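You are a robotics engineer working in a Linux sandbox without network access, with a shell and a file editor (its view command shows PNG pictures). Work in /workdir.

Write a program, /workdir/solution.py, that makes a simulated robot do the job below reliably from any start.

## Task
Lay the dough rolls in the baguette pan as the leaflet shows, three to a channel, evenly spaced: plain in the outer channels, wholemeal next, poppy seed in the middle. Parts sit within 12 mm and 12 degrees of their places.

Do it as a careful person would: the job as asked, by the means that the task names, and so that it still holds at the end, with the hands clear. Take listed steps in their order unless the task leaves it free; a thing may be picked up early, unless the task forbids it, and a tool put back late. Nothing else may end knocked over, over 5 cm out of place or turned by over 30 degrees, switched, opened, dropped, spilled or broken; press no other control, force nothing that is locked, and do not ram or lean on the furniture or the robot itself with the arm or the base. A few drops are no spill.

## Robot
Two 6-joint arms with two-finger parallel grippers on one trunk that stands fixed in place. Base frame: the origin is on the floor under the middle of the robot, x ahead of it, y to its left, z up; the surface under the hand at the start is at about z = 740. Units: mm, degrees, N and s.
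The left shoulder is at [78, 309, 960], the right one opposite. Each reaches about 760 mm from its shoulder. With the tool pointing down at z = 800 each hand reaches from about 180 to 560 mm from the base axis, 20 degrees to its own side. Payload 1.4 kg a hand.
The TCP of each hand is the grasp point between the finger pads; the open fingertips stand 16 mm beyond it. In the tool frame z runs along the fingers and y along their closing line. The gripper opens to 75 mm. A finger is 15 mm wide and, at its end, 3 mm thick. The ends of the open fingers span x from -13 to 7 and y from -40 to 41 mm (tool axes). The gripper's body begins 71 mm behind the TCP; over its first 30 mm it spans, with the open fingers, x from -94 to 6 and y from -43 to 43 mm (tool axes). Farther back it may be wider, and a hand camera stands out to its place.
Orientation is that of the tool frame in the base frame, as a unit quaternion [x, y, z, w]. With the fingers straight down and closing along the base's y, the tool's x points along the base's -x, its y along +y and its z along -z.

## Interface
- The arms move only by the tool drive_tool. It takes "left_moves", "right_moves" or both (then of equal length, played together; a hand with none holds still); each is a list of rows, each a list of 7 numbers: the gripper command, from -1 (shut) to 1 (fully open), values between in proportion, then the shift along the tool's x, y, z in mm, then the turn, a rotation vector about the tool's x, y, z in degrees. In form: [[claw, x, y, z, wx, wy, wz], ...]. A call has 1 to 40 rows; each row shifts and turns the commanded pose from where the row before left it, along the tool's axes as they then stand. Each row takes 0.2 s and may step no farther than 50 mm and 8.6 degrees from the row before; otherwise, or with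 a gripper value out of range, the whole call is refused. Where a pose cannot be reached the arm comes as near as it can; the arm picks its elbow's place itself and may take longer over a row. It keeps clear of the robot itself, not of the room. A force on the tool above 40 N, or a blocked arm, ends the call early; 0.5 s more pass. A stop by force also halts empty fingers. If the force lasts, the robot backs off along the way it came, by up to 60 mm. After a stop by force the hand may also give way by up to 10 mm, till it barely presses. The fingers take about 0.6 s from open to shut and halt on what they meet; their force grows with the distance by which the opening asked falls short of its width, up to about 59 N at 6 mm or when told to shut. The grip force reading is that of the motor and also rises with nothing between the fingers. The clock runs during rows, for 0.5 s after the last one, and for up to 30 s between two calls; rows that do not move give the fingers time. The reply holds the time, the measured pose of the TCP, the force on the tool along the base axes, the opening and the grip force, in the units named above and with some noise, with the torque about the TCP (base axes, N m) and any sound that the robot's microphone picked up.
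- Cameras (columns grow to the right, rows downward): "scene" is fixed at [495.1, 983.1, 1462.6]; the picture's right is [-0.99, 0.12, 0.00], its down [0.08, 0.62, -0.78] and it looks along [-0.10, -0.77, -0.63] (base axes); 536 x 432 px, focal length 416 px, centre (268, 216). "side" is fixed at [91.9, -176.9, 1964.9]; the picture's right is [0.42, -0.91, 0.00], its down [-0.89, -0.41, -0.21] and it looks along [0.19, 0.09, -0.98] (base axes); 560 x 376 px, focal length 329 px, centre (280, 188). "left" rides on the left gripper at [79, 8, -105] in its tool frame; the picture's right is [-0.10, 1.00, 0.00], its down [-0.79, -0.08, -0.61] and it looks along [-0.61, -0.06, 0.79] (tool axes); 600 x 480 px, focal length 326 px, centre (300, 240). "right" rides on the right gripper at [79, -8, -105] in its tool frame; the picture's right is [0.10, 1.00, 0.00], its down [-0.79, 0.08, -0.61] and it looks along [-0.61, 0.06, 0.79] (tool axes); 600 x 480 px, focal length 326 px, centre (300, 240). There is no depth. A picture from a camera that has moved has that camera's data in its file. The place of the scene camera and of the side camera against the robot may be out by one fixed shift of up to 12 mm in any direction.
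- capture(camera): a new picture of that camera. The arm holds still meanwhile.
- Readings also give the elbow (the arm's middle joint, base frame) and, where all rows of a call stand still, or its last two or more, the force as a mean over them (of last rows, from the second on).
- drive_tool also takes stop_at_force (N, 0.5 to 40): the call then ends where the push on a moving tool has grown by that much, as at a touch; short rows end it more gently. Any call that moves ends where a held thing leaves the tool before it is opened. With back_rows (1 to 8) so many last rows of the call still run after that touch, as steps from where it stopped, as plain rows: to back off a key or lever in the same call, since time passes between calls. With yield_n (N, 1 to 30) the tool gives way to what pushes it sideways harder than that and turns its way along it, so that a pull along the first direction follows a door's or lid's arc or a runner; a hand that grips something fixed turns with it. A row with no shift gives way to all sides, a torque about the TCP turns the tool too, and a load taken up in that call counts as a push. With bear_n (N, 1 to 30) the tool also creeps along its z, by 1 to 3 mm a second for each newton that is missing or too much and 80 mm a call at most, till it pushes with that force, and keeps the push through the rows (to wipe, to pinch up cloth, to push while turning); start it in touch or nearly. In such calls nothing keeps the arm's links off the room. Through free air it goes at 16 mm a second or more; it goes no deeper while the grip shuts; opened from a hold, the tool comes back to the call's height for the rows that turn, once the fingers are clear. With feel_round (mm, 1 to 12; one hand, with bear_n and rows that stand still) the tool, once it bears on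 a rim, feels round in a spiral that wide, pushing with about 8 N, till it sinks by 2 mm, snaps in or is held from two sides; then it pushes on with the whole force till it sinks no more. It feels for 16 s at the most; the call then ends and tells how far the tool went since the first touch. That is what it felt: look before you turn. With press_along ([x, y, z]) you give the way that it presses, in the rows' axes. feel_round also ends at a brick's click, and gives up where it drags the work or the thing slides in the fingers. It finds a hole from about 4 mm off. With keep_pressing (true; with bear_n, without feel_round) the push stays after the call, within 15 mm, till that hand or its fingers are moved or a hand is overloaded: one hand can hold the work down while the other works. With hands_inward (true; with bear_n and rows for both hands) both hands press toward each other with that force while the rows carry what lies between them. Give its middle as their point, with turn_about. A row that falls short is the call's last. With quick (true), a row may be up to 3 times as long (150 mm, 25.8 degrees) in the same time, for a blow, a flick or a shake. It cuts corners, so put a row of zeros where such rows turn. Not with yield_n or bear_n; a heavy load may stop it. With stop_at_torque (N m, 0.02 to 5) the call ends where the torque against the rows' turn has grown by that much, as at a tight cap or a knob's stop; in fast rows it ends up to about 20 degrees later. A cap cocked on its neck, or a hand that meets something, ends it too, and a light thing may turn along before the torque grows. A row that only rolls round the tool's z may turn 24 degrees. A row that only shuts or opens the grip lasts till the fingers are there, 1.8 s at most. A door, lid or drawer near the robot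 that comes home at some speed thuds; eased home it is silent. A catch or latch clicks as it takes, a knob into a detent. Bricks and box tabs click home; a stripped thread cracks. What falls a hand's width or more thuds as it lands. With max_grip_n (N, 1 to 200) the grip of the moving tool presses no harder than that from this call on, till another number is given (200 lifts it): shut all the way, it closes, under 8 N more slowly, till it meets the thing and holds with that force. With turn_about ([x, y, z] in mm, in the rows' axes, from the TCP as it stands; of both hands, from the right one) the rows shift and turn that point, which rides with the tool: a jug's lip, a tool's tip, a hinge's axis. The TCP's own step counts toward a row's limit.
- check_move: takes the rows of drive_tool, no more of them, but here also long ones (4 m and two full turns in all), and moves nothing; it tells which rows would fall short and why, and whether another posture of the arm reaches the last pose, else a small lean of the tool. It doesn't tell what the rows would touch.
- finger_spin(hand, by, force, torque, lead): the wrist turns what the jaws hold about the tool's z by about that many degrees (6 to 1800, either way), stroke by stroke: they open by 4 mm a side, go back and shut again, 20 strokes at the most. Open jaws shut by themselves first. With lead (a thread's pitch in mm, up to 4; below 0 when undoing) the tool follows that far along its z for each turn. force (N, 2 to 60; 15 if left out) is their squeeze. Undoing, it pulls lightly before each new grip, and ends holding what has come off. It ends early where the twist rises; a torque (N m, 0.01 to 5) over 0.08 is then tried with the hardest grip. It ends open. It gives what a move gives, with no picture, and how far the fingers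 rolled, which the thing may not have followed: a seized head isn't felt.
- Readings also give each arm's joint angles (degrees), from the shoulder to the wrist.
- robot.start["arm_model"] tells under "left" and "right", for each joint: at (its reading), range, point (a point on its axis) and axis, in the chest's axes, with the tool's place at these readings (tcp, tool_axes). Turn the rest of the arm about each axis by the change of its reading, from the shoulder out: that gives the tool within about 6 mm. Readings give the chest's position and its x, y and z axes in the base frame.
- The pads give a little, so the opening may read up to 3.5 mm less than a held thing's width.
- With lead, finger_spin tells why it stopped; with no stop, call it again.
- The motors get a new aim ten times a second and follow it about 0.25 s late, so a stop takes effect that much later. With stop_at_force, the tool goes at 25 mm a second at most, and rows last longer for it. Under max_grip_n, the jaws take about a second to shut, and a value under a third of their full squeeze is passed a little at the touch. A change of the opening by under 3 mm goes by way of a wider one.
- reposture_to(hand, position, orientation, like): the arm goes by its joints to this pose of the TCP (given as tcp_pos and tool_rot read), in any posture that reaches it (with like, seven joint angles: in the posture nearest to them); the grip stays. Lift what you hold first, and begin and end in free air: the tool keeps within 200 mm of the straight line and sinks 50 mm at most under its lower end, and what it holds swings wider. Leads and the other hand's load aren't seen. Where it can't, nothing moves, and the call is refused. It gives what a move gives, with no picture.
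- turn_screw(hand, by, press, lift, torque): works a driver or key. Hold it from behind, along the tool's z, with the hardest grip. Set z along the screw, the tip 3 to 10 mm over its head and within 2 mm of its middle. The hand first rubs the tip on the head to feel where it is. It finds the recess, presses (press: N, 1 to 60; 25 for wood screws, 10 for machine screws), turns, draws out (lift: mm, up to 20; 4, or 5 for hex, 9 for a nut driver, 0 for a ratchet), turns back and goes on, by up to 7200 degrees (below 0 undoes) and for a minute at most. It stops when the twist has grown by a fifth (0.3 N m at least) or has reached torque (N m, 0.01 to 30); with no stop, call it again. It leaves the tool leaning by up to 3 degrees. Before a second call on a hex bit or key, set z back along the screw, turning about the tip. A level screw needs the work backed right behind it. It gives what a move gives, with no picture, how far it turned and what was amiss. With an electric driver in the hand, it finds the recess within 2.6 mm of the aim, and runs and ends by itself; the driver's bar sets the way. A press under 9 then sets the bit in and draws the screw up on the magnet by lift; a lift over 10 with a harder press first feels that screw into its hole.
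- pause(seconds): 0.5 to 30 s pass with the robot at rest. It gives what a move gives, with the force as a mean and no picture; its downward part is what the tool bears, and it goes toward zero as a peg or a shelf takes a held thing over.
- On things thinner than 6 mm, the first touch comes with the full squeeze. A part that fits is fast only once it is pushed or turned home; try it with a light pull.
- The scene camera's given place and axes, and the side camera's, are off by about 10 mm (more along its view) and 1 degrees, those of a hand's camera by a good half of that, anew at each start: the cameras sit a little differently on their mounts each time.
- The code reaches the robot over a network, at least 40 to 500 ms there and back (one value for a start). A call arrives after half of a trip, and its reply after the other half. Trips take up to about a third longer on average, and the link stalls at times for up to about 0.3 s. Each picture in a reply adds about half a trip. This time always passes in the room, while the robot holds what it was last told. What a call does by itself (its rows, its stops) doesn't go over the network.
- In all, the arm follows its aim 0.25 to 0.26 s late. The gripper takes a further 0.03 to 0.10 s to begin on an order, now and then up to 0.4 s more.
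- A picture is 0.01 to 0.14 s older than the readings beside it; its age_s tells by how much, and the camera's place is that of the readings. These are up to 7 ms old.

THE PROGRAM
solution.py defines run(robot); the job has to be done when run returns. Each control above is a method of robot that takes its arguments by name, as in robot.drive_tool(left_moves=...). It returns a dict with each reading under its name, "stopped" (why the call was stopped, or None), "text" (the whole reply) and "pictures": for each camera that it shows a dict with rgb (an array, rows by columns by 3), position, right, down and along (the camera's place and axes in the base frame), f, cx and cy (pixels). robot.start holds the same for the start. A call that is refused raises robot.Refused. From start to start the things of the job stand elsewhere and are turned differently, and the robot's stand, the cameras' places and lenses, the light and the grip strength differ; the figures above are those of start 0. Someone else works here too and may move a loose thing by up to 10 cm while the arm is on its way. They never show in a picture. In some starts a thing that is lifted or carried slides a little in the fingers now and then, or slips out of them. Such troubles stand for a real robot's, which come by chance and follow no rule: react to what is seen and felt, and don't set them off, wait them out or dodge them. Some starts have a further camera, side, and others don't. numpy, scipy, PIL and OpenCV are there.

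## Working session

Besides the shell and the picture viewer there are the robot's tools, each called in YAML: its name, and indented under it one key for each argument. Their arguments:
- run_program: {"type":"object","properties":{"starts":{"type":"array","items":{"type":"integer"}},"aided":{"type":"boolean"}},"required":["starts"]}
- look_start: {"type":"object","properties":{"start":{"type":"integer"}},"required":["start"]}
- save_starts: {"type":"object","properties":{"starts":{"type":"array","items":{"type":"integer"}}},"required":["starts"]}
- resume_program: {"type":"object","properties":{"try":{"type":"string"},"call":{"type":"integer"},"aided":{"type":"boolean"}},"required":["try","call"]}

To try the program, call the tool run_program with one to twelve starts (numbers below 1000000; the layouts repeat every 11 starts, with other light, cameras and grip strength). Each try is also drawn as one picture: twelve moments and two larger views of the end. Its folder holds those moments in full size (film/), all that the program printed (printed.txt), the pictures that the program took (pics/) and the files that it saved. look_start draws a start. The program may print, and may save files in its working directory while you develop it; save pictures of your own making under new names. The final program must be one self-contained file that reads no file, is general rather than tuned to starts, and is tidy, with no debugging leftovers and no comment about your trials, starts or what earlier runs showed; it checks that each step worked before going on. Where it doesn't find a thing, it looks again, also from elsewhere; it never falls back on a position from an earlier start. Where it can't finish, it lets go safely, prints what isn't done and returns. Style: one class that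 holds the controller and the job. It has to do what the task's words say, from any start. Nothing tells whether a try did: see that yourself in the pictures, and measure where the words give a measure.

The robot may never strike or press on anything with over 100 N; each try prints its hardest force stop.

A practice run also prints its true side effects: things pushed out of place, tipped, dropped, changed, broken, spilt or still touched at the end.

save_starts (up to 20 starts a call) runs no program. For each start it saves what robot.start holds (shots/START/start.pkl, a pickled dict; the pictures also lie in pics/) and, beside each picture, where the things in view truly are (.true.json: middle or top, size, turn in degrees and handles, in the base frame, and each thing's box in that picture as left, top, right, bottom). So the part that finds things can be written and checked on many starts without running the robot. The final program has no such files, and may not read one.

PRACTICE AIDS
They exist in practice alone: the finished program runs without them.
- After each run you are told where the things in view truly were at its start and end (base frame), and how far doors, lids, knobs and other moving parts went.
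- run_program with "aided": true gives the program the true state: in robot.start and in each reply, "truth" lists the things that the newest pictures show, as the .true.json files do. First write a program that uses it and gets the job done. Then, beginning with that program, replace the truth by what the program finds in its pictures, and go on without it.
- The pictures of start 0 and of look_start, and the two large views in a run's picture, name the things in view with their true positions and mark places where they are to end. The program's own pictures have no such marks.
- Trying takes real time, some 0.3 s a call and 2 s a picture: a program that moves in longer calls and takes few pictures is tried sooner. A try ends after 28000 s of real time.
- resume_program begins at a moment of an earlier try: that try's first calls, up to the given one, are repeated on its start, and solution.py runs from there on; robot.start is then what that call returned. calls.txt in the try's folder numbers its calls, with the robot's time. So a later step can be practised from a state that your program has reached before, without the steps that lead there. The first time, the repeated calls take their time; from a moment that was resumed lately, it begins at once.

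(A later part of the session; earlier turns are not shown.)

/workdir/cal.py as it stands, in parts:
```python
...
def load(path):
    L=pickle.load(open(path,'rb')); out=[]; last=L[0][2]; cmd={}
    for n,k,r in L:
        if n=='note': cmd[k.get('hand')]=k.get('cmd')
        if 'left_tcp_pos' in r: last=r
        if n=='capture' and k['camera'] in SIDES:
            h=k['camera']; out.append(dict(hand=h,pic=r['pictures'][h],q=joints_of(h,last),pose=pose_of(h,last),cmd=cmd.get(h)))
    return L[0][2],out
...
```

```bash
cd /workdir && cat src/c2.py
```

```text
    # ---- Measuring outlines in a hand camera's picture.

    def view_from(self, hand, picture):
        arm, view = self.arms[hand], view_of(picture)
        view.hand, view.joints, view.gap = hand, read_joints(hand, self.reply), self.reply[hand + "_finger_gap"]
        view.blocks, view.measured = list(arm.blocks), []
        view.fingers, view.finger_pieces = arm.fingers, finger_pieces(view.gap)
        view.hand_mask = np.zeros(view.rgb.shape[:2], np.uint8)
        cover(view, np.linalg.inv(arm.mount), [gripper_body(view.gap), *view.finger_pieces], view.hand_mask)
        grey = np.median(view.rgb[view.hand_mask > 0], axis=0) + 15
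        view.rgb, view.grey = view.rgb * np.clip(grey.mean() / grey, 0.88, 1.12).astype(np.float32), grey.mean()
        view.hand_mask = cv2.dilate(view.hand_mask, np.ones((15, 15)))
        view.free = cv2.distanceTransform(np.pad(1 - view.hand_mask, 1), cv2.DIST_L2, 3)[1:-1, 1:-1]
        self.last_view = view
        return view

    def things(self):
        return [thing for thing in (self.pan, *self.boards.values(), *self.rolls) if thing]

    def lying(self, but=None):
        return without(self.rolls, [but] + [arm.held for arm in self.arms.values()])

    def sight(self, view, wanted):
        """For the things wanted, the visible stretches of their outlines and how they move with the estimate."""
        arm = self.arms[view.hand]
        errors = self.mean[view.blocks] + NUDGES
        from_tool = np.linalg.inv(arm.mount @ pose_from(errors[:, MOUNT]))
        from_room = from_tool @ np.linalg.inv(true_tool(view.hand, view.joints, errors))
        view.eye = np.linalg.inv(from_room[0])
        hidden = np.zeros(view.rgb.shape[:2], np.uint8)
        cover(view, from_tool[0], [gripper_body(view.gap)], hidden)
        layers = {"fingers": 0, "platform": 2e3, "pan": 3e3, "board": 4e3}
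        platform = SimpleNamespace(kind="platform", block=0)

        def distance(thing):
            middle = self.mean[thing.block, :3]
            return layers.get(thing.kind, 1 if thing is arm.held else
                              np.linalg.norm(middle - view.eye[:3, 3]) - 3 * np.clip(middle[Z] - TABLE - 27, 0, 25))

        things = sorted([view.fingers, platform, *without(self.things(), wanted), *without(wanted, [view.fingers])],
                        key=distance)
        sights, last = [], max(map(distance, wanted))
        for thing in things:
            if distance(thing) > last or thing.kind in KINDS and distance(thing) > 650:
                continue
            if thing is platform:
                cover(view, from_room[0], [grid(PLATFORM[:, X], span(PLATFORM[1, Y]), PLATFORM[:, Z])], hidden)
                continue
            columns, poses = np.add.outer(6 * np.array(view.blocks), np.arange(6)).ravel(), from_tool
            pieces = view.finger_pieces if thing is view.fingers else thing.pieces
            if thing is not view.fingers:
                own = pose_from(self.mean[thing.block] + NUDGES[:7, 0])
                frames = from_tool if thing is arm.held else from_room
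                poses = np.r_[frames @ own[0], frames[0] @ own[1:]]
                columns = np.r_[columns, 6 * thing.block + np.arange(6)]
            if without([thing], wanted):
                cover(view, poses[0], pieces, hidden)
                continue
            points, pixels, normals, free = outline(view, poses[0], pieces, hidden, 2.0 + (thing.kind in layers))
            free &= np.linalg.norm(carry(poses[0], points), axis=1) < (700 if thing.kind in layers else 560)
            if thing.kind in KINDS and thing is not arm.held and self.pan:
                to_pan = np.linalg.inv(self.pose_of(self.pan))
                free &= ~behind_pan(carry(to_pan @ own[0], points), (to_pan @ view.eye)[:3, 3])
                free &= ~behind_leaflet(self.leaflet, carry(own[0], points), view.eye[:3, 3])
            if free.sum() < 4:
                continue
            across = (project(view, carry(poses, points[free])) * normals[free, 2]).sum(-1)
            effects = np.zeros((free.sum(), self.mean.size))
            effects[:, columns] = (across[1:] - across[0]).T / 1e-4
            sights.append(SimpleNamespace(thing=thing, points=points[free], pixels=pixels[free], normals=normals[free],
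                                          effects=effects, share=free.mean(), range=np.linalg.norm(poses[0, :3, 3])))
        return sights

    def align(self, view, things, searches=()):
        """Updates the estimate by the outlines of things, after a wide search for each group in `searches`."""
        prior, root = self.mean.copy(), np.linalg.cholesky(self.cov)
        error, known = np.zeros(len(root)), np.eye(len(root))
        for group in searches:
            sights = self.sight(view, group) if group else []
            if not sights:
                continue
            doubt = np.linalg.inv(np.linalg.cholesky(known)).T
            effects = np.concatenate([s.effects for s in sights]) @ root
            reach = int(np.clip(3.5 * np.sqrt(((effects @ doubt) ** 2).sum(1).mean()), 6, 70))
            scores = np.concatenate([edge_scores(view, s.thing.kind, s.pixels, s.normals, reach) for s in sights])
            error += doubt @ likeliest_shift(scores, effects @ doubt, self.rng)
            known += effects.T @ effects / len(effects) / 2.0 ** 2
            self.mean = prior + (root @ error).reshape(-1, 6)
        for spread in (4.0, 2.5, 2.0, 1.5) if searches else (2.5, 2.0, 1.5):
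            sights = self.sight(view, things) if things else []
            if not sights:
                self.mean = prior
                return []
            for s in sights:
                scores = edge_scores(view, s.thing.kind, s.pixels, s.normals, int(2 * spread) + 4)
                s.misses, s.strengths = nearest_edges(scores, spread)
            effects = np.concatenate([s.effects for s in sights]) @ root
            misses = np.concatenate([s.misses for s in sights])
            trust = np.concatenate([np.clip(s.strengths - 0.3, 0, 1) / EDGE_NOISE[s.thing.kind] ** 2 for s in sights])
            aims, left = misses + effects @ error, misses
            for _ in range(3):
                weights = trust / (1 + (left / (spread / 2)) ** 2) ** 2
                known = np.eye(len(root)) + effects.T @ (effects * weights[:, None])
                error = np.linalg.solve(known, effects.T @ (weights * aims))
                left = aims - effects @ error
            self.mean = prior + (root @ error).reshape(-1, 6)
        self.cov = root @ np.linalg.solve(known, root.T)
        self.cov = (self.cov + self.cov.T) / 2
        for s, part in zip(sights, np.split(left, np.cumsum([len(s.misses) for s in sights]))):
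            s.misses = part
            s.found = (np.abs(part) < max(1.5, 300 / s.range)) & (s.strengths > 0.45)
        return sights

    def measure(self, view, but=None):
        """Aligns all that a view has not been used for yet, and checks that the rolls are where they were."""
        things = without([view.fingers, *self.things()], [*view.measured, but])
        alone = [thing for thing in things if thing is view.fingers or thing is self.arms[view.hand].held]
        searches = [] if view.measured else [[thing] for thing in alone] + [without(things, alone)]
        prior = self.mean.copy(), self.cov.copy()
        sights = self.align(view, things, searches)
        if searches and self.pan and not but:
            sights = self.follow_pan(view, things, searches, prior, sights)
        view.measured += things
        for sight in sights:
            if not without([sight.thing], self.lying()) and len(sight.found) >= 18 and sight.range < 450:
                self.review(view, sight)
        return sights

    def follow_pan(self, view, things, searches, prior, sights):
        """Aligns a view again if the pan and the rolls in it fit badly, in case it has been pushed."""
        load = [self.pan, *filter(self.in_pan, self.lying())]
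        found = np.concatenate([[]] + [s.found for s in sights if not without([s.thing], load)])
        if len(found) < 40 or found.mean() > 0.5:
            return sights
        first, (self.mean, self.cov) = (self.mean, self.cov), prior
        effects = np.zeros(self.mean.shape + (3,))
        for thing in load:
            x, y = (self.mean[thing.block] - self.mean[self.pan.block])[:2]
            effects[thing.block, [X, Y, YAW]] = np.array([[1, 0, -y], [0, 1, x], [0, 0, 1]]) * [6, 6, 1.2 * DEG]
        self.cov += effects.reshape(-1, 3) @ effects.reshape(-1, 3).T
        anew = self.align(view, things, searches)
        if sum(s.found.sum() for s in anew) >= sum(s.found.sum() for s in sights) + 25:
            return anew
        self.mean, self.cov = first
        return sights

    def fit_roll(self, view, roll, laid=False):
        """Fits a roll to a view; if its outline is only partly found, also as slim as it looks lying on its side.

        One that has been laid in the pan stays level and upright."""
        start, fits = (self.mean, self.cov), []
        _, y, z, _ = np.linalg.inv(self.level_pose(roll)) @ view.eye[:, 3]
        for tilt, handicap in ((self.mean[roll.block, TILT], 0), (np.arctan2(-y, z) + np.pi / 2, 0.08)):
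            self.mean, self.cov = (values.copy() for values in start)
            self.mean[roll.block, TILT] = tilt
            self.shift_onto_edges([view], roll, spreads([5, 5, 2.5 * (not laid)], [4, 3.5 * (not laid), 0]), 20)
            sight = next(iter(self.align(view, [roll])), None)
            fits.append((sight.found.mean() - handicap if sight else 0, sight, self.mean, self.cov))
            if laid or not 0.4 < fits[-1][0] < 0.85:
                break
        _, sight, self.mean, self.cov = max(fits, key=lambda fit: fit[0])
        return sight

    def search_widely(self, view, sight):
        reach = int(np.clip(30 * view.focal / sight.range, 25, 70))
        self.shift_onto_edges([view], sight.thing, spreads([11, 11, 0], [11, 0, 0]), reach)

    def refit(self, view, sight, laid):
        """Seeks a roll's outline near where it was not found, then farther off; returns the share found in the end."""
        roll, found, mean, cov = sight.thing, sight.found.mean(), self.mean.copy(), self.cov.copy()
        for wide in (False,) if laid or found > 0.6 else (False, True):
            self.loosen(roll, spreads([8, 8, 3 * (not laid)], [5, 4 * (not laid), 0]))
            if wide:
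                self.loosen(roll, spreads([14, 14, 0], [9, 0, 0]))
                self.search_widely(view, sight)
            anew = self.fit_roll(view, roll, laid)
            share, now = (anew.share, anew.found.mean()) if anew else (0, 0)
            enough = max(np.interp(share, [0.3, 0.55], [0.94, 0.8]), found + 0.2, 0.88 * wide)
            if share > (0.55 if laid else 0.3) and now > enough and (not wide or self.stands_out(view, roll)):
                _, across, _, turn, _, _ = step_between(pose_from(mean[roll.block]), self.pose_of(roll))
                if roll.belief is not None and (abs(turn) > 10 or abs(across) > 3 and not laid):
                    roll.belief = np.maximum(roll.belief, roll.belief.max() - 3)
                return now
            self.mean, self.cov = mean.copy(), cov.copy()
        return found

    def stands_out(self, view, roll):
        """Whether a view shows a roll of the right kind where this one has been fitted, and no other that is known."""
        pose = self.pose_of(roll)
        return kind_seen(view, pose) == roll.kind and all(
            roll_gap(pose, self.pose_of(other)) > -9 for other in self.lying(but=roll))

    def review(self, view, sight):
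        """Fits a roll anew if its outline was not found; doubts it if that fails, and drops it in a good view.

        Outlines show less well in the pan, so a roll that was laid there is given up less soon."""
        roll, found = sight.thing, sight.found.mean()
        laid = roll.belief is not None and self.in_pan(roll) and likely_upright(roll.belief)
        upright = laid or roll.belief is not None and self.ready(roll)
        if found < (0.6 if laid else 0.75):
            found = self.refit(view, sight, laid)
        kind = kind_seen(view, self.pose_of(roll), sure=True)
        if kind:
            roll.votes = min(roll.votes + 1, 4) if kind == roll.kind else roll.votes - 3
        absent = found < 0.3 or roll.votes < 0 and kind not in (None, roll.kind)
        roll.doubted = absent or found < (0.4 if roll.kind == "poppy" else 0.55)
        good_view = sight.share > 0.75 and sight.range < 330
        roll.strikes = (roll.strikes + good_view) * roll.doubted
        if good_view and roll.strikes >= (3 if laid and not absent else 1):
            self.lose(roll, self.mean[roll.block, :3].copy(), upright)

    def drop_doubles(self):
        """Drops a roll that has turned out to be in the very place of one that was known before."""
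        rolls = self.lying()
        for index, roll in enumerate(rolls):
            if any(roll_gap(self.pose_of(roll), self.pose_of(other)) < -20 for other in rolls[:index]):
                self.lose(roll, self.mean[roll.block, :3].copy(), False)

    def lose(self, roll, point, upright):
        """Drops a roll that is not where it was thought to be, to be looked for round a point."""
        roll.last_at, roll.last_yaw, roll.was_upright = point, self.mean[roll.block, YAW], upright
        self.forget(roll)
        if self.pan and roll.belief is not None:
            self.lost.append(roll)
            self.suspect(roll)

    def suspect(self, roll):
        """Notes where a lost roll may lie. One that was never handled may have been seen by mistake."""
        roll.unseen = 0.1 + 5 * self.around(roll.last_at) if roll.tries else 0.5 * self.around(roll.last_at)

    def around(self, point):
        return np.exp(-0.5 * (np.linalg.norm((self.spots() - point)[:, :2], axis=1) / 90) ** 2)

    def recognise(self, roll):
        """Takes a newly found roll for the nearest one of its kind that was lost."""
        def distance(old):
            return np.linalg.norm(old.last_at - self.mean[roll.block, :3]) if old.kind == roll.kind else np.inf

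        old = min(self.lost, key=distance, default=None)
        if old and distance(old) < 140:
            self.lost = without(self.lost, [old])
            roll.tries, roll.looks, roll.was_upright = old.tries, old.looks * (distance(old) < 25), old.was_upright
            roll.restings, roll.slips = old.restings, old.slips
            turn = wrapped(self.mean[roll.block, YAW] - old.last_yaw)
            if distance(old) < 7 and abs(wrapped(turn, np.pi)) < 6 * DEG:
                roll.old_belief = np.roll(old.belief[::-1], 1) if abs(turn) > np.pi / 2 else old.belief

    def discover(self, view):
        """Adds the rolls that a view shows and that are not known yet; a dropped one may lie on top of others."""
        def apart(poses, roll):
            return poses[shared_length(poses, self.pose_of(roll)) < (0.4 if piled else 0.05)]

        piled = any(old.tries for old in self.lost) or self.searches > MOST_SEARCHES / 5
        guesses, heights = roll_guesses(view)[:5000], self.pan and self.heights(self.lying() if piled else ())
        for roll in self.lying():
            guesses = apart(guesses, roll)
        for _ in range(12):
            if not len(guesses):
                break
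            guess, kind = guesses[0], kind_seen(view, guesses[0])
            guesses = guesses[np.abs(guesses - guess)[:, :2].dot([60, 0, 0, 1]).max(1) > 9]
            if kind is None:
                continue
            values = values_of(guess)
            if self.pan:
                z, values[PITCH], _ = resting(heights, *values[[X, Y, YAW]])
                ray = view.eye[:3, 3] - values[:3]
                values[:3] += ray * (z - values[Z]) / ray[Z]
            roll = self.new_thing(kind, values, spreads([50, 50, 6], [20, 5, 0.01]),
                                  tries=0, slips=0, restings=0, looks=0, strikes=0, votes=0, level_odds=0.0,
                                  belief=None, old_belief=None, doubted=False, was_upright=False)
            sight = self.confirm(view, roll)
            if sight:
                roll.doubted = sight.found.mean() < 0.85 or not kind_seen(view, self.pose_of(roll), sure=True)
                self.recognise(roll)
                self.rolls.append(roll)
                view.measured.append(roll)
                guesses = apart(guesses, roll)
            else:
                self.forget(roll)

    def confirm(self, view, roll):
        """The sight of a guessed roll, if the view bears it out. A fit that nearly holds is the start of another."""
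        mean, cov = self.mean.copy(), self.cov.copy()
        for promising in (0.5, 0.55, 0.6, 1.1):
            sight = self.fit_roll(view, roll)
            whole = sight and whole_outline(sight)
            if whole and self.stands_out(view, roll):
                return sight
            mean[roll.block, [X, Y, YAW]] = self.mean[roll.block, [X, Y, YAW]]
            self.mean, self.cov = mean.copy(), cov.copy()
            if whole or not sight or sight.share < 0.7 or sight.found.mean() < promising:
                break
            self.search_widely(view, sight)
        return None

    def in_pan(self, roll):
        return over_pan((np.linalg.inv(self.pose_of(self.pan)) @ self.pose_of(roll))[:3, 3])

    def rest_of(self, roll):
        return resting(self.heights(self.lying(but=roll)), *self.mean[roll.block, [X, Y, YAW]])

    def judge_tilts(self, view, undisturbed=False):
        """Lets new rolls rest on what is under them, and weighs how each roll in a view is turned about its axis."""
        for roll in self.lying():
            if roll.belief is None:
                z, pitch, even = self.rest_of(roll)
                laid = even and (roll.was_upright or undisturbed and z > TABLE + ROLL_FLAT + 3)
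                roll.belief = tilt_prior(0, DEG, 0.03 if laid else 0.75 if even else 0.9)
                if roll.old_belief is not None:
                    roll.belief = np.log(0.7 * chances(roll.old_belief) + 0.3 * chances(roll.belief))
                self.observe(self.entries(roll.block, [Z, PITCH]), [z + (not laid), pitch],
                             [0.6, 0.6 * DEG] if laid else [1.3, 2 * DEG] if even else [3, 4 * DEG])
        on_flat = [roll for roll in self.lying() if not self.in_pan(roll)]
        for s in self.sight(view, on_flat) if on_flat else []:
            if s.share > 0.5 and s.range < 400 and not s.thing.doubted:
                s.thing.belief = (np.maximum(s.thing.belief, s.thing.belief.max() - 9)
                                  + tilt_evidence(view, s, self.mean[s.thing.block, YAW:]))
                self.weigh_pitch(s.thing)
        for roll in self.lying():
            if roll.tries >= RIGHTING_TRIES:
                roll.belief = tilt_prior(0, DEG, 0.01)
            self.mean[roll.block, TILT] = TILTS[roll.belief.argmax()]

    def weigh_pitch(self, roll):
        """Counts, once, what a roll's measured pitch tells: only on its flat side does it lie truly level."""
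        pitch, index = self.mean[roll.block, PITCH], 6 * roll.block + PITCH
        if abs(pitch) > DEG or not self.tilt_known(roll):
            spread = np.sqrt(self.cov[index, index] + (0.25 * DEG) ** 2)
            odds = self.rest_of(roll)[2] * max(np.log(max(1.8 * DEG / spread, 1)) - (pitch / spread) ** 2 / 2, -3.5)
            roll.belief, roll.level_odds = roll.belief + (odds - roll.level_odds) * (np.abs(TILTS) < 14 * DEG), odds

    def shift_onto_edges(self, views, thing, spread, reach):
        """Moves one thing, by about this spread, to where its outline best fits these views.

        Returns how distinct the edges there are that fix its distance from the robot."""
        sights = [(view, s) for view in views for s in self.sight(view, [thing])]
        if not sights:
            return 0.0
        scores = np.concatenate([edge_scores(view, thing.kind, s.pixels, s.normals, reach) for view, s in sights])
        effects = np.concatenate([s.effects[:, 6 * thing.block:][:, :6] for _, s in sights])
        step = spread * likeliest_shift(scores, effects * spread, self.rng)
        self.mean[thing.block] += step
        nearness = np.exp(-0.5 * ((np.arange(-reach, reach + 1) - (effects @ step)[:, None]) / 3) ** 2)
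        telling = effects[:, X] ** 2 / ((effects[:, :2] ** 2).sum(1) + 1e-9) + 1e-6
        return np.average((scores * nearness).max(1), weights=telling)

    def find_outline(self, views, thing):
        """Finds the pan or a board near where it is thought to be, trying several distances from the robot."""
        start, fits = self.mean[thing.block].copy(), []
        self.shift_onto_edges(views, thing, spreads([25, 25, 0], [3, 0, 0]), 70)
        rough = self.mean[thing.block].copy()
        for x in start[X] + span(42, 7):
            self.mean[thing.block] = np.r_[x, rough[1:]]
            self.shift_onto_edges(views, thing, spreads([6, 6, 0], [0.8, 0, 0]), 18)
            fit = self.shift_onto_edges(views, thing, spreads([2.5, 2.5, 0], [0.3, 0, 0]), 10)
            fits.append((fit, self.mean[thing.block].copy()))
        self.set_block(thing.block, max(fits, key=lambda option: option[0])[1], spreads([5, 5, 0.1], [1, 0.01, 0.01]))

    def map_table(self, views):
        """Builds the picture of the table anew from views of both hands; False if they do not agree on the pan."""
        for thing in self.things():
            self.forget(thing)
        self.pan, self.boards = None, {}
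        for view in views:
            view.blocks[DRIFT] = self.new_block(np.zeros(6), ARM_SPREADS[DRIFT])
        pans = [self.map_side([view for view in views if view.hand == hand]) for hand in SIDES]
        agreed = all(pans) and np.abs(step_between(*map(self.pose_of, pans))).max() < 45
        if agreed:
            left, right = (self.entries(pan.block, [X, Y, YAW]) for pan in pans)
            self.observe(left - right, 0, [0.3, 0.3, 0.03 * DEG])
            self.leaflet = self.pose_of(self.pan) @ shift(LEAFLET_FOOT)
            self.forget(pans[0])
            for roll in self.rolls:
                roll.doubted |= self.in_pan(roll)
            for view in views:
                self.judge_tilts(view, undisturbed=True)
        else:
            self.pan = None
        self.free_blocks += [view.blocks[DRIFT] for view in views]
        return agreed

    def map_side(self, views):
        """Finds the rolls, the board and the pan in one hand's views; returns the pan, or None."""
        self.pan, hand = None, views[0].hand
        self.find_mount(views)
        for view in views:
            self.measure(view)
            self.discover(view)
        place = find_pan(views)
        if place is None:
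            return None
        self.pan = self.new_thing("pan", values_of(shift(-10) @ place), 1)
        self.find_outline(views, self.pan)
        beside = self.pose_of(self.pan) @ shift(*np.array(BOARD_BESIDE_PAN) * [1, SIDES[hand]])
        self.boards[hand] = self.new_thing("board", values_of(beside), 1)
        self.find_outline(views, self.boards[hand])
        self.leaflet = self.pose_of(self.pan) @ shift(LEAFLET_FOOT)
        for view in views:
            self.measure(view)
        self.start_over(views)
        return self.pan

    def find_mount(self, views):
        """Finds how a hand's camera sits on its mount, from where the fingers show in all its views."""
        fingers = views[0].fingers
        self.mean[fingers.block] = 0
        for scale, reach in ((1.0, 40), (0.4, 14), (0.15, 6)):
            self.shift_onto_edges(views, fingers, ARM_SPREADS[MOUNT] * scale, reach)
        self.set_block(fingers.block, self.mean[fingers.block], spreads(1.3, 0.5))

    def start_over(self, views):
        """Aligns one hand's views once more, so that a wrong first match in one of them does not stay.

        The pan comes last and is found in all views at once, as a single one may take other lines for its rim."""
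        hand = views[0].hand
        for view in views:
            view.measured = []
            for part in (OFFSET, FLEX, DRIFT, FOOT):
                self.set_block(view.blocks[part], self.mean[view.blocks[part]] * (part != DRIFT), ARM_SPREADS[part])
        self.trust_readings(hand)
        board = self.boards[hand].block
        self.set_block(board, self.mean[board], spreads([12, 12, 0.1], [2, 0.01, 0.01]))
        for roll in self.rolls:
            if self.nearer_hand(self.pose_of(roll)) == hand:
                x, y, _, yaw, _, _ = self.mean[roll.block]
                z, pitch, _ = resting(self.heights(), x, y, yaw)
                self.set_block(roll.block, [x, y, z, yaw, pitch, 0], spreads([10, 10, 3], [3, 4, 0.01]))
        for view in views:
            self.measure(view, but=self.pan)
        self.find_outline(views, self.pan)
        for view in views:
            self.measure(view)
```

```bash
cd /workdir && python3 - <<'E'
import pickle,numpy as np
L=pickle.load(open('runs/041_start74/log.pkl','rb'))
pan=None;prev={}
for n,k,r in L:
    for t in r.get('truth',[]):
        if 'pan' in t['name']: pan=t
    for t in r.get('truth',[]):
        if 'roll' in t['name'] and pan:
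            d=np.array(t['centre'])-pan['centre']
            if abs(d[1])<290 and abs(d[0])<200 and t['centre'][2]<765:
                key=(round(d[0]/78),round(d[1]/190))
                if t['tilt']>11 or prev.get(key,0)>11:
                    if prev.get(key)!=t['tilt']: print(n,k,key,t['name'],t['centre'],t['tilt'],t['yaw'],pan['centre'])
                prev[key]=t['tilt']
E
cat runs/041_start74/printed.txt
```

```text
drive_tool {'left_moves': [[-1.0, 0.8651245405609416, 0.8991353987855746, 8.166942310812146, -0.22127245496387593, 0.16663661376974856, 0.09598437074013302], [-1.0, 0.8181378207520993, 1.0302610432479469, 8.15088174578807, -0.21902805677566053, 0.16860822391140878, 0.09532691203216456], [-1.0, -0.34614644012276585, -3.046070987057192, 12.625609679103945, 0.5351241236165285, -0.19845528581403768, -0.08842081126566122], [-1.0, 0, 0, 0, 0, 0, 0], [-1.0, 0, 0, 0, 0, 0, 0]], 'max_grip_n': 12.0} (2, 1) plain dough roll [586.0, 279.0, 762.0] 28 -91.0 [430.0, 95.0, 757.0]
drive_tool {'left_moves': [[-1.0, -0.9146303492062771, 4.438095750844013, 5.900257175401407, -1.137413579619427, -0.13460531743553922, 0.1941618815827136], [-1.0, 0, 0, 0, 0, 0, 0], [-1.0, 0, 0, 0, 0, 0, 0]], 'max_grip_n': 12.0} (2, 1) plain dough roll [587.0, 281.0, 761.0] 29 -91.0 [430.0, 95.0, 757.0]
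drive_tool {'left_moves': [[-1.0, 1.871074498074563, -2.768079530503769, -0.8860245797278594, 0.906506093980475, 0.09103865710514104, -0.15208124137225226], [-1.0, 1.8696077546771903, -2.751529496920625, -0.9003778578912716, 0.9062537280978057, 0.09314558609353112, -0.1521280895924853], [-1.0, 1.8678852943128277, -2.7352140156913265, -0.9152300402714673, 0.905985245323992, 0.09525159499466905, -0.1522210588211177], [-1.0, -0.9891975991944264, -2.533994774446228, -2.3033216715919025, 0.11184768628222302, 0.013428752667463626, -0.0552397229320612], [-1.0, -1.0049397989503177, -2.4477123475329563, -2.3128505195186335, 0.11185653987751269, 0.013363200085494003, -0.055237732564001905], [-1.0, -1.0202414984603365, -2.361040538056841, -2.3215498948470668, 0.11186539977752485, 0.01329764823618681, -0.05523567089005364], [-1.0, -0.7671988198278541, -0.6423355955945453, -3.371194302532217, 0.46258612317152115, 0.05371016489626192, -0.40867372134721663], [-1.0, -0.7655402580617192, -0.6021916708619983, -3.362731044377597, 0.46223426272428214, 0.05659873432252319, -0.40869426769998557], [-1.0, -0.7642785652982411, -0.5621728314888514, -3.3540581873203337, 0.46186289215194815, 0.05948469514550381, -0.40871997295650886], [-1.0, -0.7634113129424804, -0.5222854759301754, -3.3451764475031496, 0.4614720372134706, 0.0623678677258004, -0.40875083570995624], [-1.0, -0.7629359665648963, -0.4825359593448866, -3.336086558533907, 0.4610617256179282, 0.0652480727233673, -0.4087868541947322], [-1.0, -0.7628498867129565, -0.4429305919019271, -3.326789271397274, 0.4606319870208074, 0.06812513112120275, -0.4088280262866282], [-1.0, 0.7618605850801714, 0.6701995428575174, 3.362706856710588, -0.4667220180253974, -0.06908443012643659, 0.39165090371051603], [-1.0, 0.7636512049562043, 0.7002721913113419,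 3.370371299678027, -0.46713012824772154, -0.06636116813360704, 0.39161090339179333], [-1.0, 0.7657209329968282, 0.7304308674587219, 3.3778630952243702, -0.4675208418131816, -0.06363504775408738, 0.39157611558269184], [-1.0, 0.7680713345798722, 0.7606716850235671, 3.3851817392730936, -0.4678941319753056, -0.06090622880634561, 0.39154654243588044], [-1.0, 0.7707039126723885, 0.7909907326419443, 3.392326741324041, -0.4682499737093346, -0.05817487139795636, 0.39152218572945036], [-1.0, 0.7736201073915936, 0.8213840747918084, 3.399297624511746, -0.46858834371578895, -0.05544113590468335, 0.3915030468668808], [-1.0, -0.7833038681499147, -0.9375567739829194, -3.394585103731856, 0.46889652273983706, 0.05555249262441861, -0.3911252742424578], [-1.0, -0.7792085820867669, -0.915190953602746, -3.388698989386512, 0.46856350637364147, 0.05824384753284061, -0.3911430512397939], [-1.0, -0.775329250315508, -0.8928618595033413, -3.3826722570769334, 0.46821352588751486, 0.06093289507837004, -0.39116592480824713], [-1.0, -0.7716650291364431, -0.8705720837050421, -3.3765052277035466, 0.46784660377777004, 0.06361948048013151, -0.3911938935872006], [-1.0, -0.7682150343583771, -0.8483242041291987, -3.370198232352095, 0.4674627641983653, 0.06630344921536956, -0.39122695584776657], [-1.0, -0.7649783415563434, -0.8261207840266707, -3.3637516122576017, 0.46706203295769766, 0.0689846470396235, -0.3912651094930435], [-1.0, 1.2606217871765466, 1.0923228146202746, 2.979676889159464, -0.4253371061427843, -0.060044445547295905, 0.20948340054135536], [-1.0, 1.2617639512855021, 1.101175803976048, 2.9842279413787764, -0.4253516056298028, -0.05995738313507436, 0.20947883592049135], [-1.0, 1.2628848245957442, 1.1100374432853641, 2.98872703120378, -0.42536593457427324, -0.05987027723401968, 0.20947460202098478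], [-1.0, 1.2639843805694682, 1.1189076906667879, 2.9931740722931863, -0.4253800924804797, -0.059783130909983107, 0.2094706989743141], [-1.0, 1.2650625928034742, 1.1277865042652593, 2.997568979704397, -0.4253940788648103, -0.05969594723161366, 0.2094671268892794], [-1.0, 1.2661194350287133, 1.136673842251298, 3.00191166989498, -0.4254078932557904, -0.059608729270150033, 0.2094638858518563], [-1.0, 0, 0, 0, 0, 0, 0], [-1.0, 0, 0, 0, 0, 0, 0]], 'max_grip_n': 12.0} (2, 1) plain dough roll [588.0, 282.0, 761.0] 30 -91.0 [430.0, 95.0, 757.0]
drive_tool {'left_moves': [[-0.19199999999999995, 0, 0, 0, 0, 0, 0], [-0.19199999999999995, 0, 0, 0, 0, 0, 0]], 'max_grip_n': 12.0} (2, 1) plain dough roll [587.0, 282.0, 761.0] 22 -91.0 [430.0, 95.0, 757.0]
drive_tool {'left_moves': [[-0.08533333333333337, 1.502856478131548, 0.3352536796339791, -19.895421553645747, 0.1378195064858413, 0.04658225141614486, -0.31972552199675197], [-0.08533333333333337, -0.727129781787994, 0.5919749527678277, -18.807521812851746, 0.024289369390466428, 0.011077678197342615, 0.0006540865848293312], [-0.08533333333333337, -0.7489560622570934, 0.6246901269772707, -18.781782910346806, 0.02286408284544506, 0.011275092495357845, 0.0013896896598268073], [-0.08533333333333337, -0.7705897200120262, 0.6665534142571232, -18.747222595422272, 0.020881173156884317, 0.011280322444856732, 0.0024038379790965966], [-0.08533333333333337, 0, 0, 0, 0, 0, 0], [-0.08533333333333337, 0, 0, 0, 0, 0, 0]], 'max_grip_n': 200} (2, 1) plain dough roll [587.0, 282.0, 761.0] 20 -90.0 [430.0, 95.0, 757.0]
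drive_tool {'right_moves': [[0.09333333333333327, -1.9819794727153948, -2.502581214638724, -9.662586539685776, 0.5769904720549767, -0.45276344251513906, -0.0024132516926885297], [0.09333333333333327, -1.8880968403755958, -2.3831648840036905, -9.708143008952561, 0.5770309874710037, -0.45271180912710834, -0.0024119320812050985], [0.09333333333333327, 0, 0, 0, 0, 0, 0], [0.09333333333333327, 0, 0, 0, 0, 0, 0]], 'max_grip_n': 12.0} (2, 1) plain dough roll [586.0, 282.0, 761.0] 21 -89.0 [430.0, 95.0, 757.0]
All rolls lie in their places.
```

```bash
cd /workdir && grep -n "PLAN" runs/041_start74/trace.txt | head -20 | cut -c1-220; cat src/dev.py | head -120
```

```text
8:  72.0 c31 p14 PLAN left pl[627. 527. 765.] y88 p-0 t0(0.98) |err[-3.9 -1.5 -0.2] y-0 T1 -> board try0 cost8.6 s-15 lean-20 pitch-15 depth4.0 gap55 slide1 elbow37 (1s)
22: 113.4 c55 p20 PLAN left pl[587. 529. 765.] y88 p-0 t-0(0.97) |err[-1.9 -2.3 -0.3] y-0 T1 -> 0 try1 cost6.1 s-19 lean-8 pitch-24 depth-1.2 gap55 slide0 elbow39 (0s)
40: 162.8 c82 p26 PLAN right pl[ 564. -374.  765.] y88 p0 t-0(0.98) |err[-3.6  1.2  0.2] y0 T1 -> 1 try0 cost3.2 s-14 lean4 pitch8 depth-1.2 gap55 slide0 elbow46 (0s)
55: 217.4 c108 p31 PLAN left pl[459. 523. 766.] y89 p0 t-0(0.99) |err[-0.2 -1.4  0.2] y0 T1 -> 2 try0 cost4.6 s14 lean-8 pitch8 depth-1.2 gap55 slide0 elbow61 (0s)
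70: 271.2 c135 p36 PLAN left wh[397. 536. 765.] y89 p-0 t0(0.98) |err[ 0.  -2.1  0.1] y0 T1 -> 3 try0 cost0.5 s-0 lean0 pitch-0 depth-1.2 gap55 slide0 elbow80 (0s)
88: 318.0 c160 p42 PLAN right wh[ 275. -363.  765.] y88 p0 t0(0.97) |err[0.2 0.7 0.1] y-0 T1 -> 4 try0 cost1.8 s-14 lean0 pitch8 depth-1.2 gap55 slide0 elbow135 (0s)
103: 363.8 c184 p47 PLAN left wh[513. 527. 765.] y88 p-0 t-0(0.99) |err[-1.1 -1.2 -0.3] y-0 T1 -> 5 try0 cost3.1 s-14 lean0 pitch-8 depth-1.2 gap55 slide0 elbow45 (0s)
119: 402.8 c205 p52 PLAN left wh[517. 524. 766.] y85 p-0 t0(0.95) |err[-0.5 -0.4  0.5] y-1 T1 -> 5 try1 cost3.5 s-4 lean0 pitch-16 depth0.2 gap55 slide0 elbow52 (0s)
134: 449.2 c228 p57 PLAN left po[686. 523. 765.] y88 p-0 t-0(0.98) |err[-2.6 -2.4 -0. ] y-0 T1 -> board try0 cost5.4 s-2 lean32 pitch7 depth3.6 gap55 slide6 elbow38 (1s)
145: 480.9 c248 p62 PLAN left po[452. 533. 765.] y117 p-0 t0(0.96) |err[-0.7 -2.1  0. ] y-1 T1 -> 6 try1 cost0.9 s2 lean-0 pitch-8 depth-0.5 gap55 slide0 elbow73 (0s)
163: 526.3 c273 p68 PLAN right po[ 696. -421.  766.] y104 p1 t0(0.14) |err[-6.4  1.8  1.1] y-1 T1 -> board try0 cost61.0 s26 lean32 pitch-7 depth4.0 gap54 slide5 elbow41 (2s)
189: 582.4 c303 p78 PLAN right po[ 450. -370.  766.] y-96 p-0 t0(0.83) |err[-2.2 -0.8  0.6] y1 T1 -> board try1 cost16.0 s-2 lean4 pitch-8 depth4.0 gap55 slide0 elbow102 (4s)
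201: 631.8 c327 p84 PLAN right po[ 442. -368.  766.] y-94 p-0 t0(0.94) |err[-1.3  1.4  0.2] y0 T3 -> 7 try2 cost2.6 s-0 lean0 pitch-0 depth-1.2 gap55 slide0 elbow97 (0s)
231: 689.2 c357 p94 PLAN left po[340. 499. 765.] y92 p-0 t0(0.78) |err[ 0.9 -1.  -0.1] y-0 T1 -> board try0 cost8.8 s-0 lean0 pitch-0 depth4.0 gap55 slide0 elbow105 (0s)
245: 732.0 c381 p100 PLAN left po[422. 532. 766.] y-2 p-0 t0(0.97) |err[ 0.4 -1.   0.4] y-0 T1 -> 8 try1 cost3.0 s-14 lean0 pitch-8 depth-0.5 gap55 slide0 elbow85 (0s)
260: 773.3 c403 p105 PLAN left wh[752. 472. 756.] y111 p-1 t64(0.93) |err[-11.1   1.4   1.5] y5 T31 -> board try0 cost93.5 s-31 lean48 pitch-15 depth3.9 gap44 slide5 elbow25 (0s)
267: 787.2 c410 p108 PLAN left wh[761. 469. 753.] y106 p4 t68(0.49) |err[-2.3 -1.6 -1.7] y-0 T31 -> board try1 cost72.3 s-32 lean52 pitch-13 depth2.2 gap44 slide5 elbow34 (0s)
284: 833.5 c435 p115 PLAN left wh[414. 524. 767.] y-153 p3 t28(0.96) |err[2.  0.5 0.2] y0 T31 -> board try2 cost4.0 s2 lean-12 pitch-11 depth4.0 gap55 slide0 elbow88 (0s)
298: 871.9 c459 p121 PLAN left wh[436. 534. 766.] y178 p0 t0(0.98) |err[-0.6  0.3  0.3] y-0 T3 -> 9 try3 cost1.4 s-12 lean0 pitch-0 depth-0.5 gap55 slide0 elbow55 (0s)
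316: 917.5 c484 p127 PLAN right wh[ 622. -446.  763.] y90 p0 t16(0.33) |err[ 4.2 -0.1 -2.2] y-1 T1 -> board try0 cost27.8 s-0 lean-12 pitch0 depth4.0 gap55 slide0 elbow36 (2s)


# ======== development harness
import pickle as _pickle, time as _time, traceback as _tb
np.set_printoptions(precision=1, suppress=True, linewidth=200)
TRACE = []; LIMIT = [380]
class Enough(BaseException): pass
class Logged:
    def __init__(self, robot):
        self._r = robot; self.Refused = robot.Refused; self.start = robot.start; self.log = [('start', {}, robot.start)]
        self.truth = robot.start.get('truth', []); self.pics = 0
    def __getattr__(self, name):
        def call(**kw):
            try: r = getattr(self._r, name)(**kw)
            except self.Refused as e:
                self.log.append((name, kw, {'refused': str(e)})); TRACE.append(f'   REFUSED {name} {e}'); raise
            self.log.append((name, kw, {**r, 'pictures': {c: {**p, 'rgb': None} for c, p in r.get('pictures', {}).items()}}))
            if self.pics > LIMIT[0]: raise Enough()
            if name == 'capture': self.truth = r.get('truth', []); self.pics += 1
            if r.get('stopped') or 'out of reach' in r['text']:
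                TRACE.append(f"   STOP call {len(self.log)-1} {r['stopped']} " + ' '.join(l for l in r['text'].split('\n') if 'reach' in l)[:200])
            elif 'sound' in r['text'] or 'heard' in r['text']:
                TRACE.append('   SOUND ' + ' '.join(l for l in r['text'].split('\n') if 'sound' in l or 'heard' in l)[:100])
            return r
        return call
def _axis(t): return np.array(t['centre'], float) - [0, 0, 1.7 * np.cos(t['tilt'] * DEG)]
def _vs(B, roll):
    arm = [h for h, a in B.arms.items() if a.held is roll]
    pose = (B.tool(arm[0]) if arm else np.eye(4)) @ B.pose_of(roll); m = values_of(pose)
    tilt = '' if roll.belief is None else f' t{m[5]/DEG:.0f}({chance_near(roll.belief, TILTS[roll.belief.argmax()], 9*DEG):.2f})'
    s = f'{roll.kind[:2]}{m[:3].round()} y{m[3]/DEG:.0f} p{m[4]/DEG:.0f}{tilt}'
    T = [t for t in B.robot.truth if 'roll' in t['name']]
    if T:
        t = min(T, key=lambda t: np.linalg.norm(_axis(t) - m[:3]))
        s += f" |err{m[:3]-_axis(t)} y{wrapped(m[3]-t['yaw']*DEG, np.pi)/DEG:.0f} T{t['tilt']}"
    return s
def _say(B, text): TRACE.append(f"{B.reply['time']:6.1f} c{len(B.robot.log)-1} p{B.robot.pics} {text}")
def _wrap(name, before=None, after=None):
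    f = getattr(Baker, name, None)
    if f is None: return
    def g(self, *a, **k):
        if before: before(self, *a, **k)
        t0 = _time.process_time(); r = f(self, *a, **k); self.took = _time.process_time() - t0
        if after: after(self, r, *a, **k)
        return r
    setattr(Baker, name, g)
def _map(B, r, *a):
    if not r: return _say(B, 'map failed')
    p = [t for t in B.robot.start.get('truth', []) if 'pan' in t['name']]
    _say(B, f'map pan {B.mean[B.pan.block,:2]} y{B.mean[B.pan.block,3]/DEG:.1f} true {p[0]["centre"] if p else ""} rolls {len(B.rolls)}')
def _tool(B, hand):
    t = B.tool(hand); return f'{t[:3,3]} lean{np.arcsin(t[Z,Y])/DEG:.0f} pitch{np.arcsin(t[Z,X])/DEG:.0f}'
def _step(B, s, *a):
    if not s: _say(B, f'no step ({B.took:.0f}s); rolls {len(B.rolls)} todo {[p.number for p in B.still_to_do()[1]]}')
    elif not s.hand: _say(B, f'STUDY {_vs(B, s.roll)} ({B.took:.0f}s)')
    else:
        g = B.level_pose(s.roll) @ s.grip
        _say(B, f"PLAN {s.hand} {_vs(B, s.roll)} -> {s.place.number if s.place else 'board' if s.tow is None else 'tow'} try{s.roll.tries} cost{s.cost:.1f} s{s.grip[X,3]:.0f} lean{np.arcsin(g[Z,Y])/DEG:.0f} pitch{np.arcsin(g[Z,X])/DEG:.0f} depth{s.depth:.1f} gap{s.gap:.0f} slide{s.slide:.0f} elbow{B.joints_for(s.hand, g)[2]/DEG:.0f} ({B.took:.0f}s)")
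def _look(B, view, hand, *a, **k):
    S = getattr(view, 'sights', []); near = min(B.rolls, key=lambda r: -1 if r is B.arms[hand].held else 1e9 if any(r is x.held for x in B.arms.values()) else np.linalg.norm(B.mean[r.block,:3] - B.tool(hand)[:3,3]), default=None)
    f = ' '.join(f'{s.thing.kind[:2]}{s.found.mean()*100:.0f}' + ('?' if getattr(s.thing, 'doubted', 0) else '') + ('*' if s.thing is near else '') for s in S)
    _say(B, f"  look {hand[0]} n{len(B.rolls)} [{f}] {_vs(B, near) if near else ''}")
def _forget(B, t):
    if any(t is r for r in B.rolls) and B.pan: _say(B, f'  forget {_vs(B, t)}')
_wrap('map_table', after=_map); _wrap('next_step', after=_step); _wrap('look', after=_look); _wrap('forget', before=_forget)
_wrap('ease_to', after=lambda B, r, hand, pose, *a, **k: _say(B, f"  ease {r} miss{B.tool(hand)[:3,3]-pose[:3,3]} {_tool(B, hand)} F{np.array(B.reply[hand+'_force'])}"))
_wrap('set_gap', after=lambda B, r, hand, gap: _say(B, f"  gap {gap:.0f} -> {r}"))
_wrap('grasp', after=lambda B, r, plan: _say(B, f"  pick {r} gap {B.reply[plan.hand+'_finger_gap']}"))
_wrap('seek_rolls', before=lambda B: _say(B, 'seek'))
_wrap('slide_pan', after=lambda B, r, *a: _say(B, f'slid {a} pan {B.mean[B.pan.block,:2]} y{B.mean[B.pan.block,3]/DEG:.1f} true {[(t["name"], t["centre"], t["yaw"]) for t in B.robot.truth if "roll" not in t["name"]]}'))
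def _modes(b):
    c = chances(b); out = []
    for _ in range(3):
        i = np.argmax([c[np.abs(wrapped(TILTS - t)) < 13 * DEG].sum() + c[j] for j, t in enumerate(TILTS)]); m = np.abs(wrapped(TILTS - TILTS[i])) < 13 * DEG
        if c[m].sum() > 0.02: out.append(f'{TILTS[i]/DEG:.0f}:{c[m].sum():.2f}')
        c = c * ~m
    return ' '.join(out)
def _studied(B, r, roll):
    if without([roll], B.rolls): return
    e = (np.linalg.inv(B.level_pose(roll)) @ B.last_view.eye)[:3, 3]; s = [s for s in B.last_view.sights if s.thing is roll]
    _say(B, f"  studied from {np.arctan2(-e[1], e[2])/DEG:.0f} r{np.linalg.norm(e):.0f} found {s[0].found.mean() if s else 0:.2f} share {s[0].share if s else 0:.2f} -> {_modes(roll.belief)} | {_vs(B, roll).split('|')[-1]}")
_wrap('study', after=_studied)
def _guard(name):
    f = getattr(Baker, name)
    def g(self, *a):
        try: return f(self, *a)
        except Exception: TRACE.append(_tb.format_exc()); raise
    setattr(Baker, name, g)
for _n in ('survey', 'make_room', 'fill_pan', 'clear_away'): _guard(_n)
def _true_roll(B, p): return min((t for t in B.reply.get('truth', []) if 'roll' in t['name']), key=lambda t: np.linalg.norm(np.array(t['centre']) - p), default=None)
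def _state(B, hand, tag):
    t = _true_roll(B, B.tool(hand)[:3, 3])
    if t: _say(B, f"  {tag} T{t['tilt']} at {t['centre']} tool {B.tool(hand)[:3,3]} F{np.array(B.reply[hand+'_force'])}")
_wrap('seat', before=lambda B, hand, pose: _state(B, hand, 'seat0'), after=lambda B, r, hand, pose: _state(B, hand, 'seat1'))
_wrap('drive', after=lambda B, r, hand, goals, *a, **k: _state(B, hand, 'pressed') if a == (4,) else None)
_wrap('back_off', before=lambda B, hand: _state(B, hand, 'back') if not B.arms[hand].held else None)
_wrap('inspect', before=lambda B: _say(B, 'inspect'))
def _table(B):
    out = []; pan = getattr(B.robot, 'true_pan', None)
    for place in B.places():
        R = [r for r in B.rolls if np.linalg.norm((B.pose_of(r) - place.pose)[:2, 3]) < 40]
        if R: out.append(f"{place.number}:{(B.pose_of(R[0]) - place.pose)[:2, 3]}")
    _say(B, 'estimated offsets ' + ' '.join(out))
def run(robot):
    L = Logged(robot); B = Baker(L); run.B = B
    try: B.run()
    except Enough: print('picture limit')
    except Exception: TRACE.append(_tb.format_exc()); print(_tb.format_exc()[-900:])
    if B.pan: _table(B)
    if type(robot).__name__ != 'Replay':
        _pickle.dump(L.log, open('log.pkl', 'wb')); open('trace.txt', 'w').write('\n'.join(TRACE) + '\n')
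```

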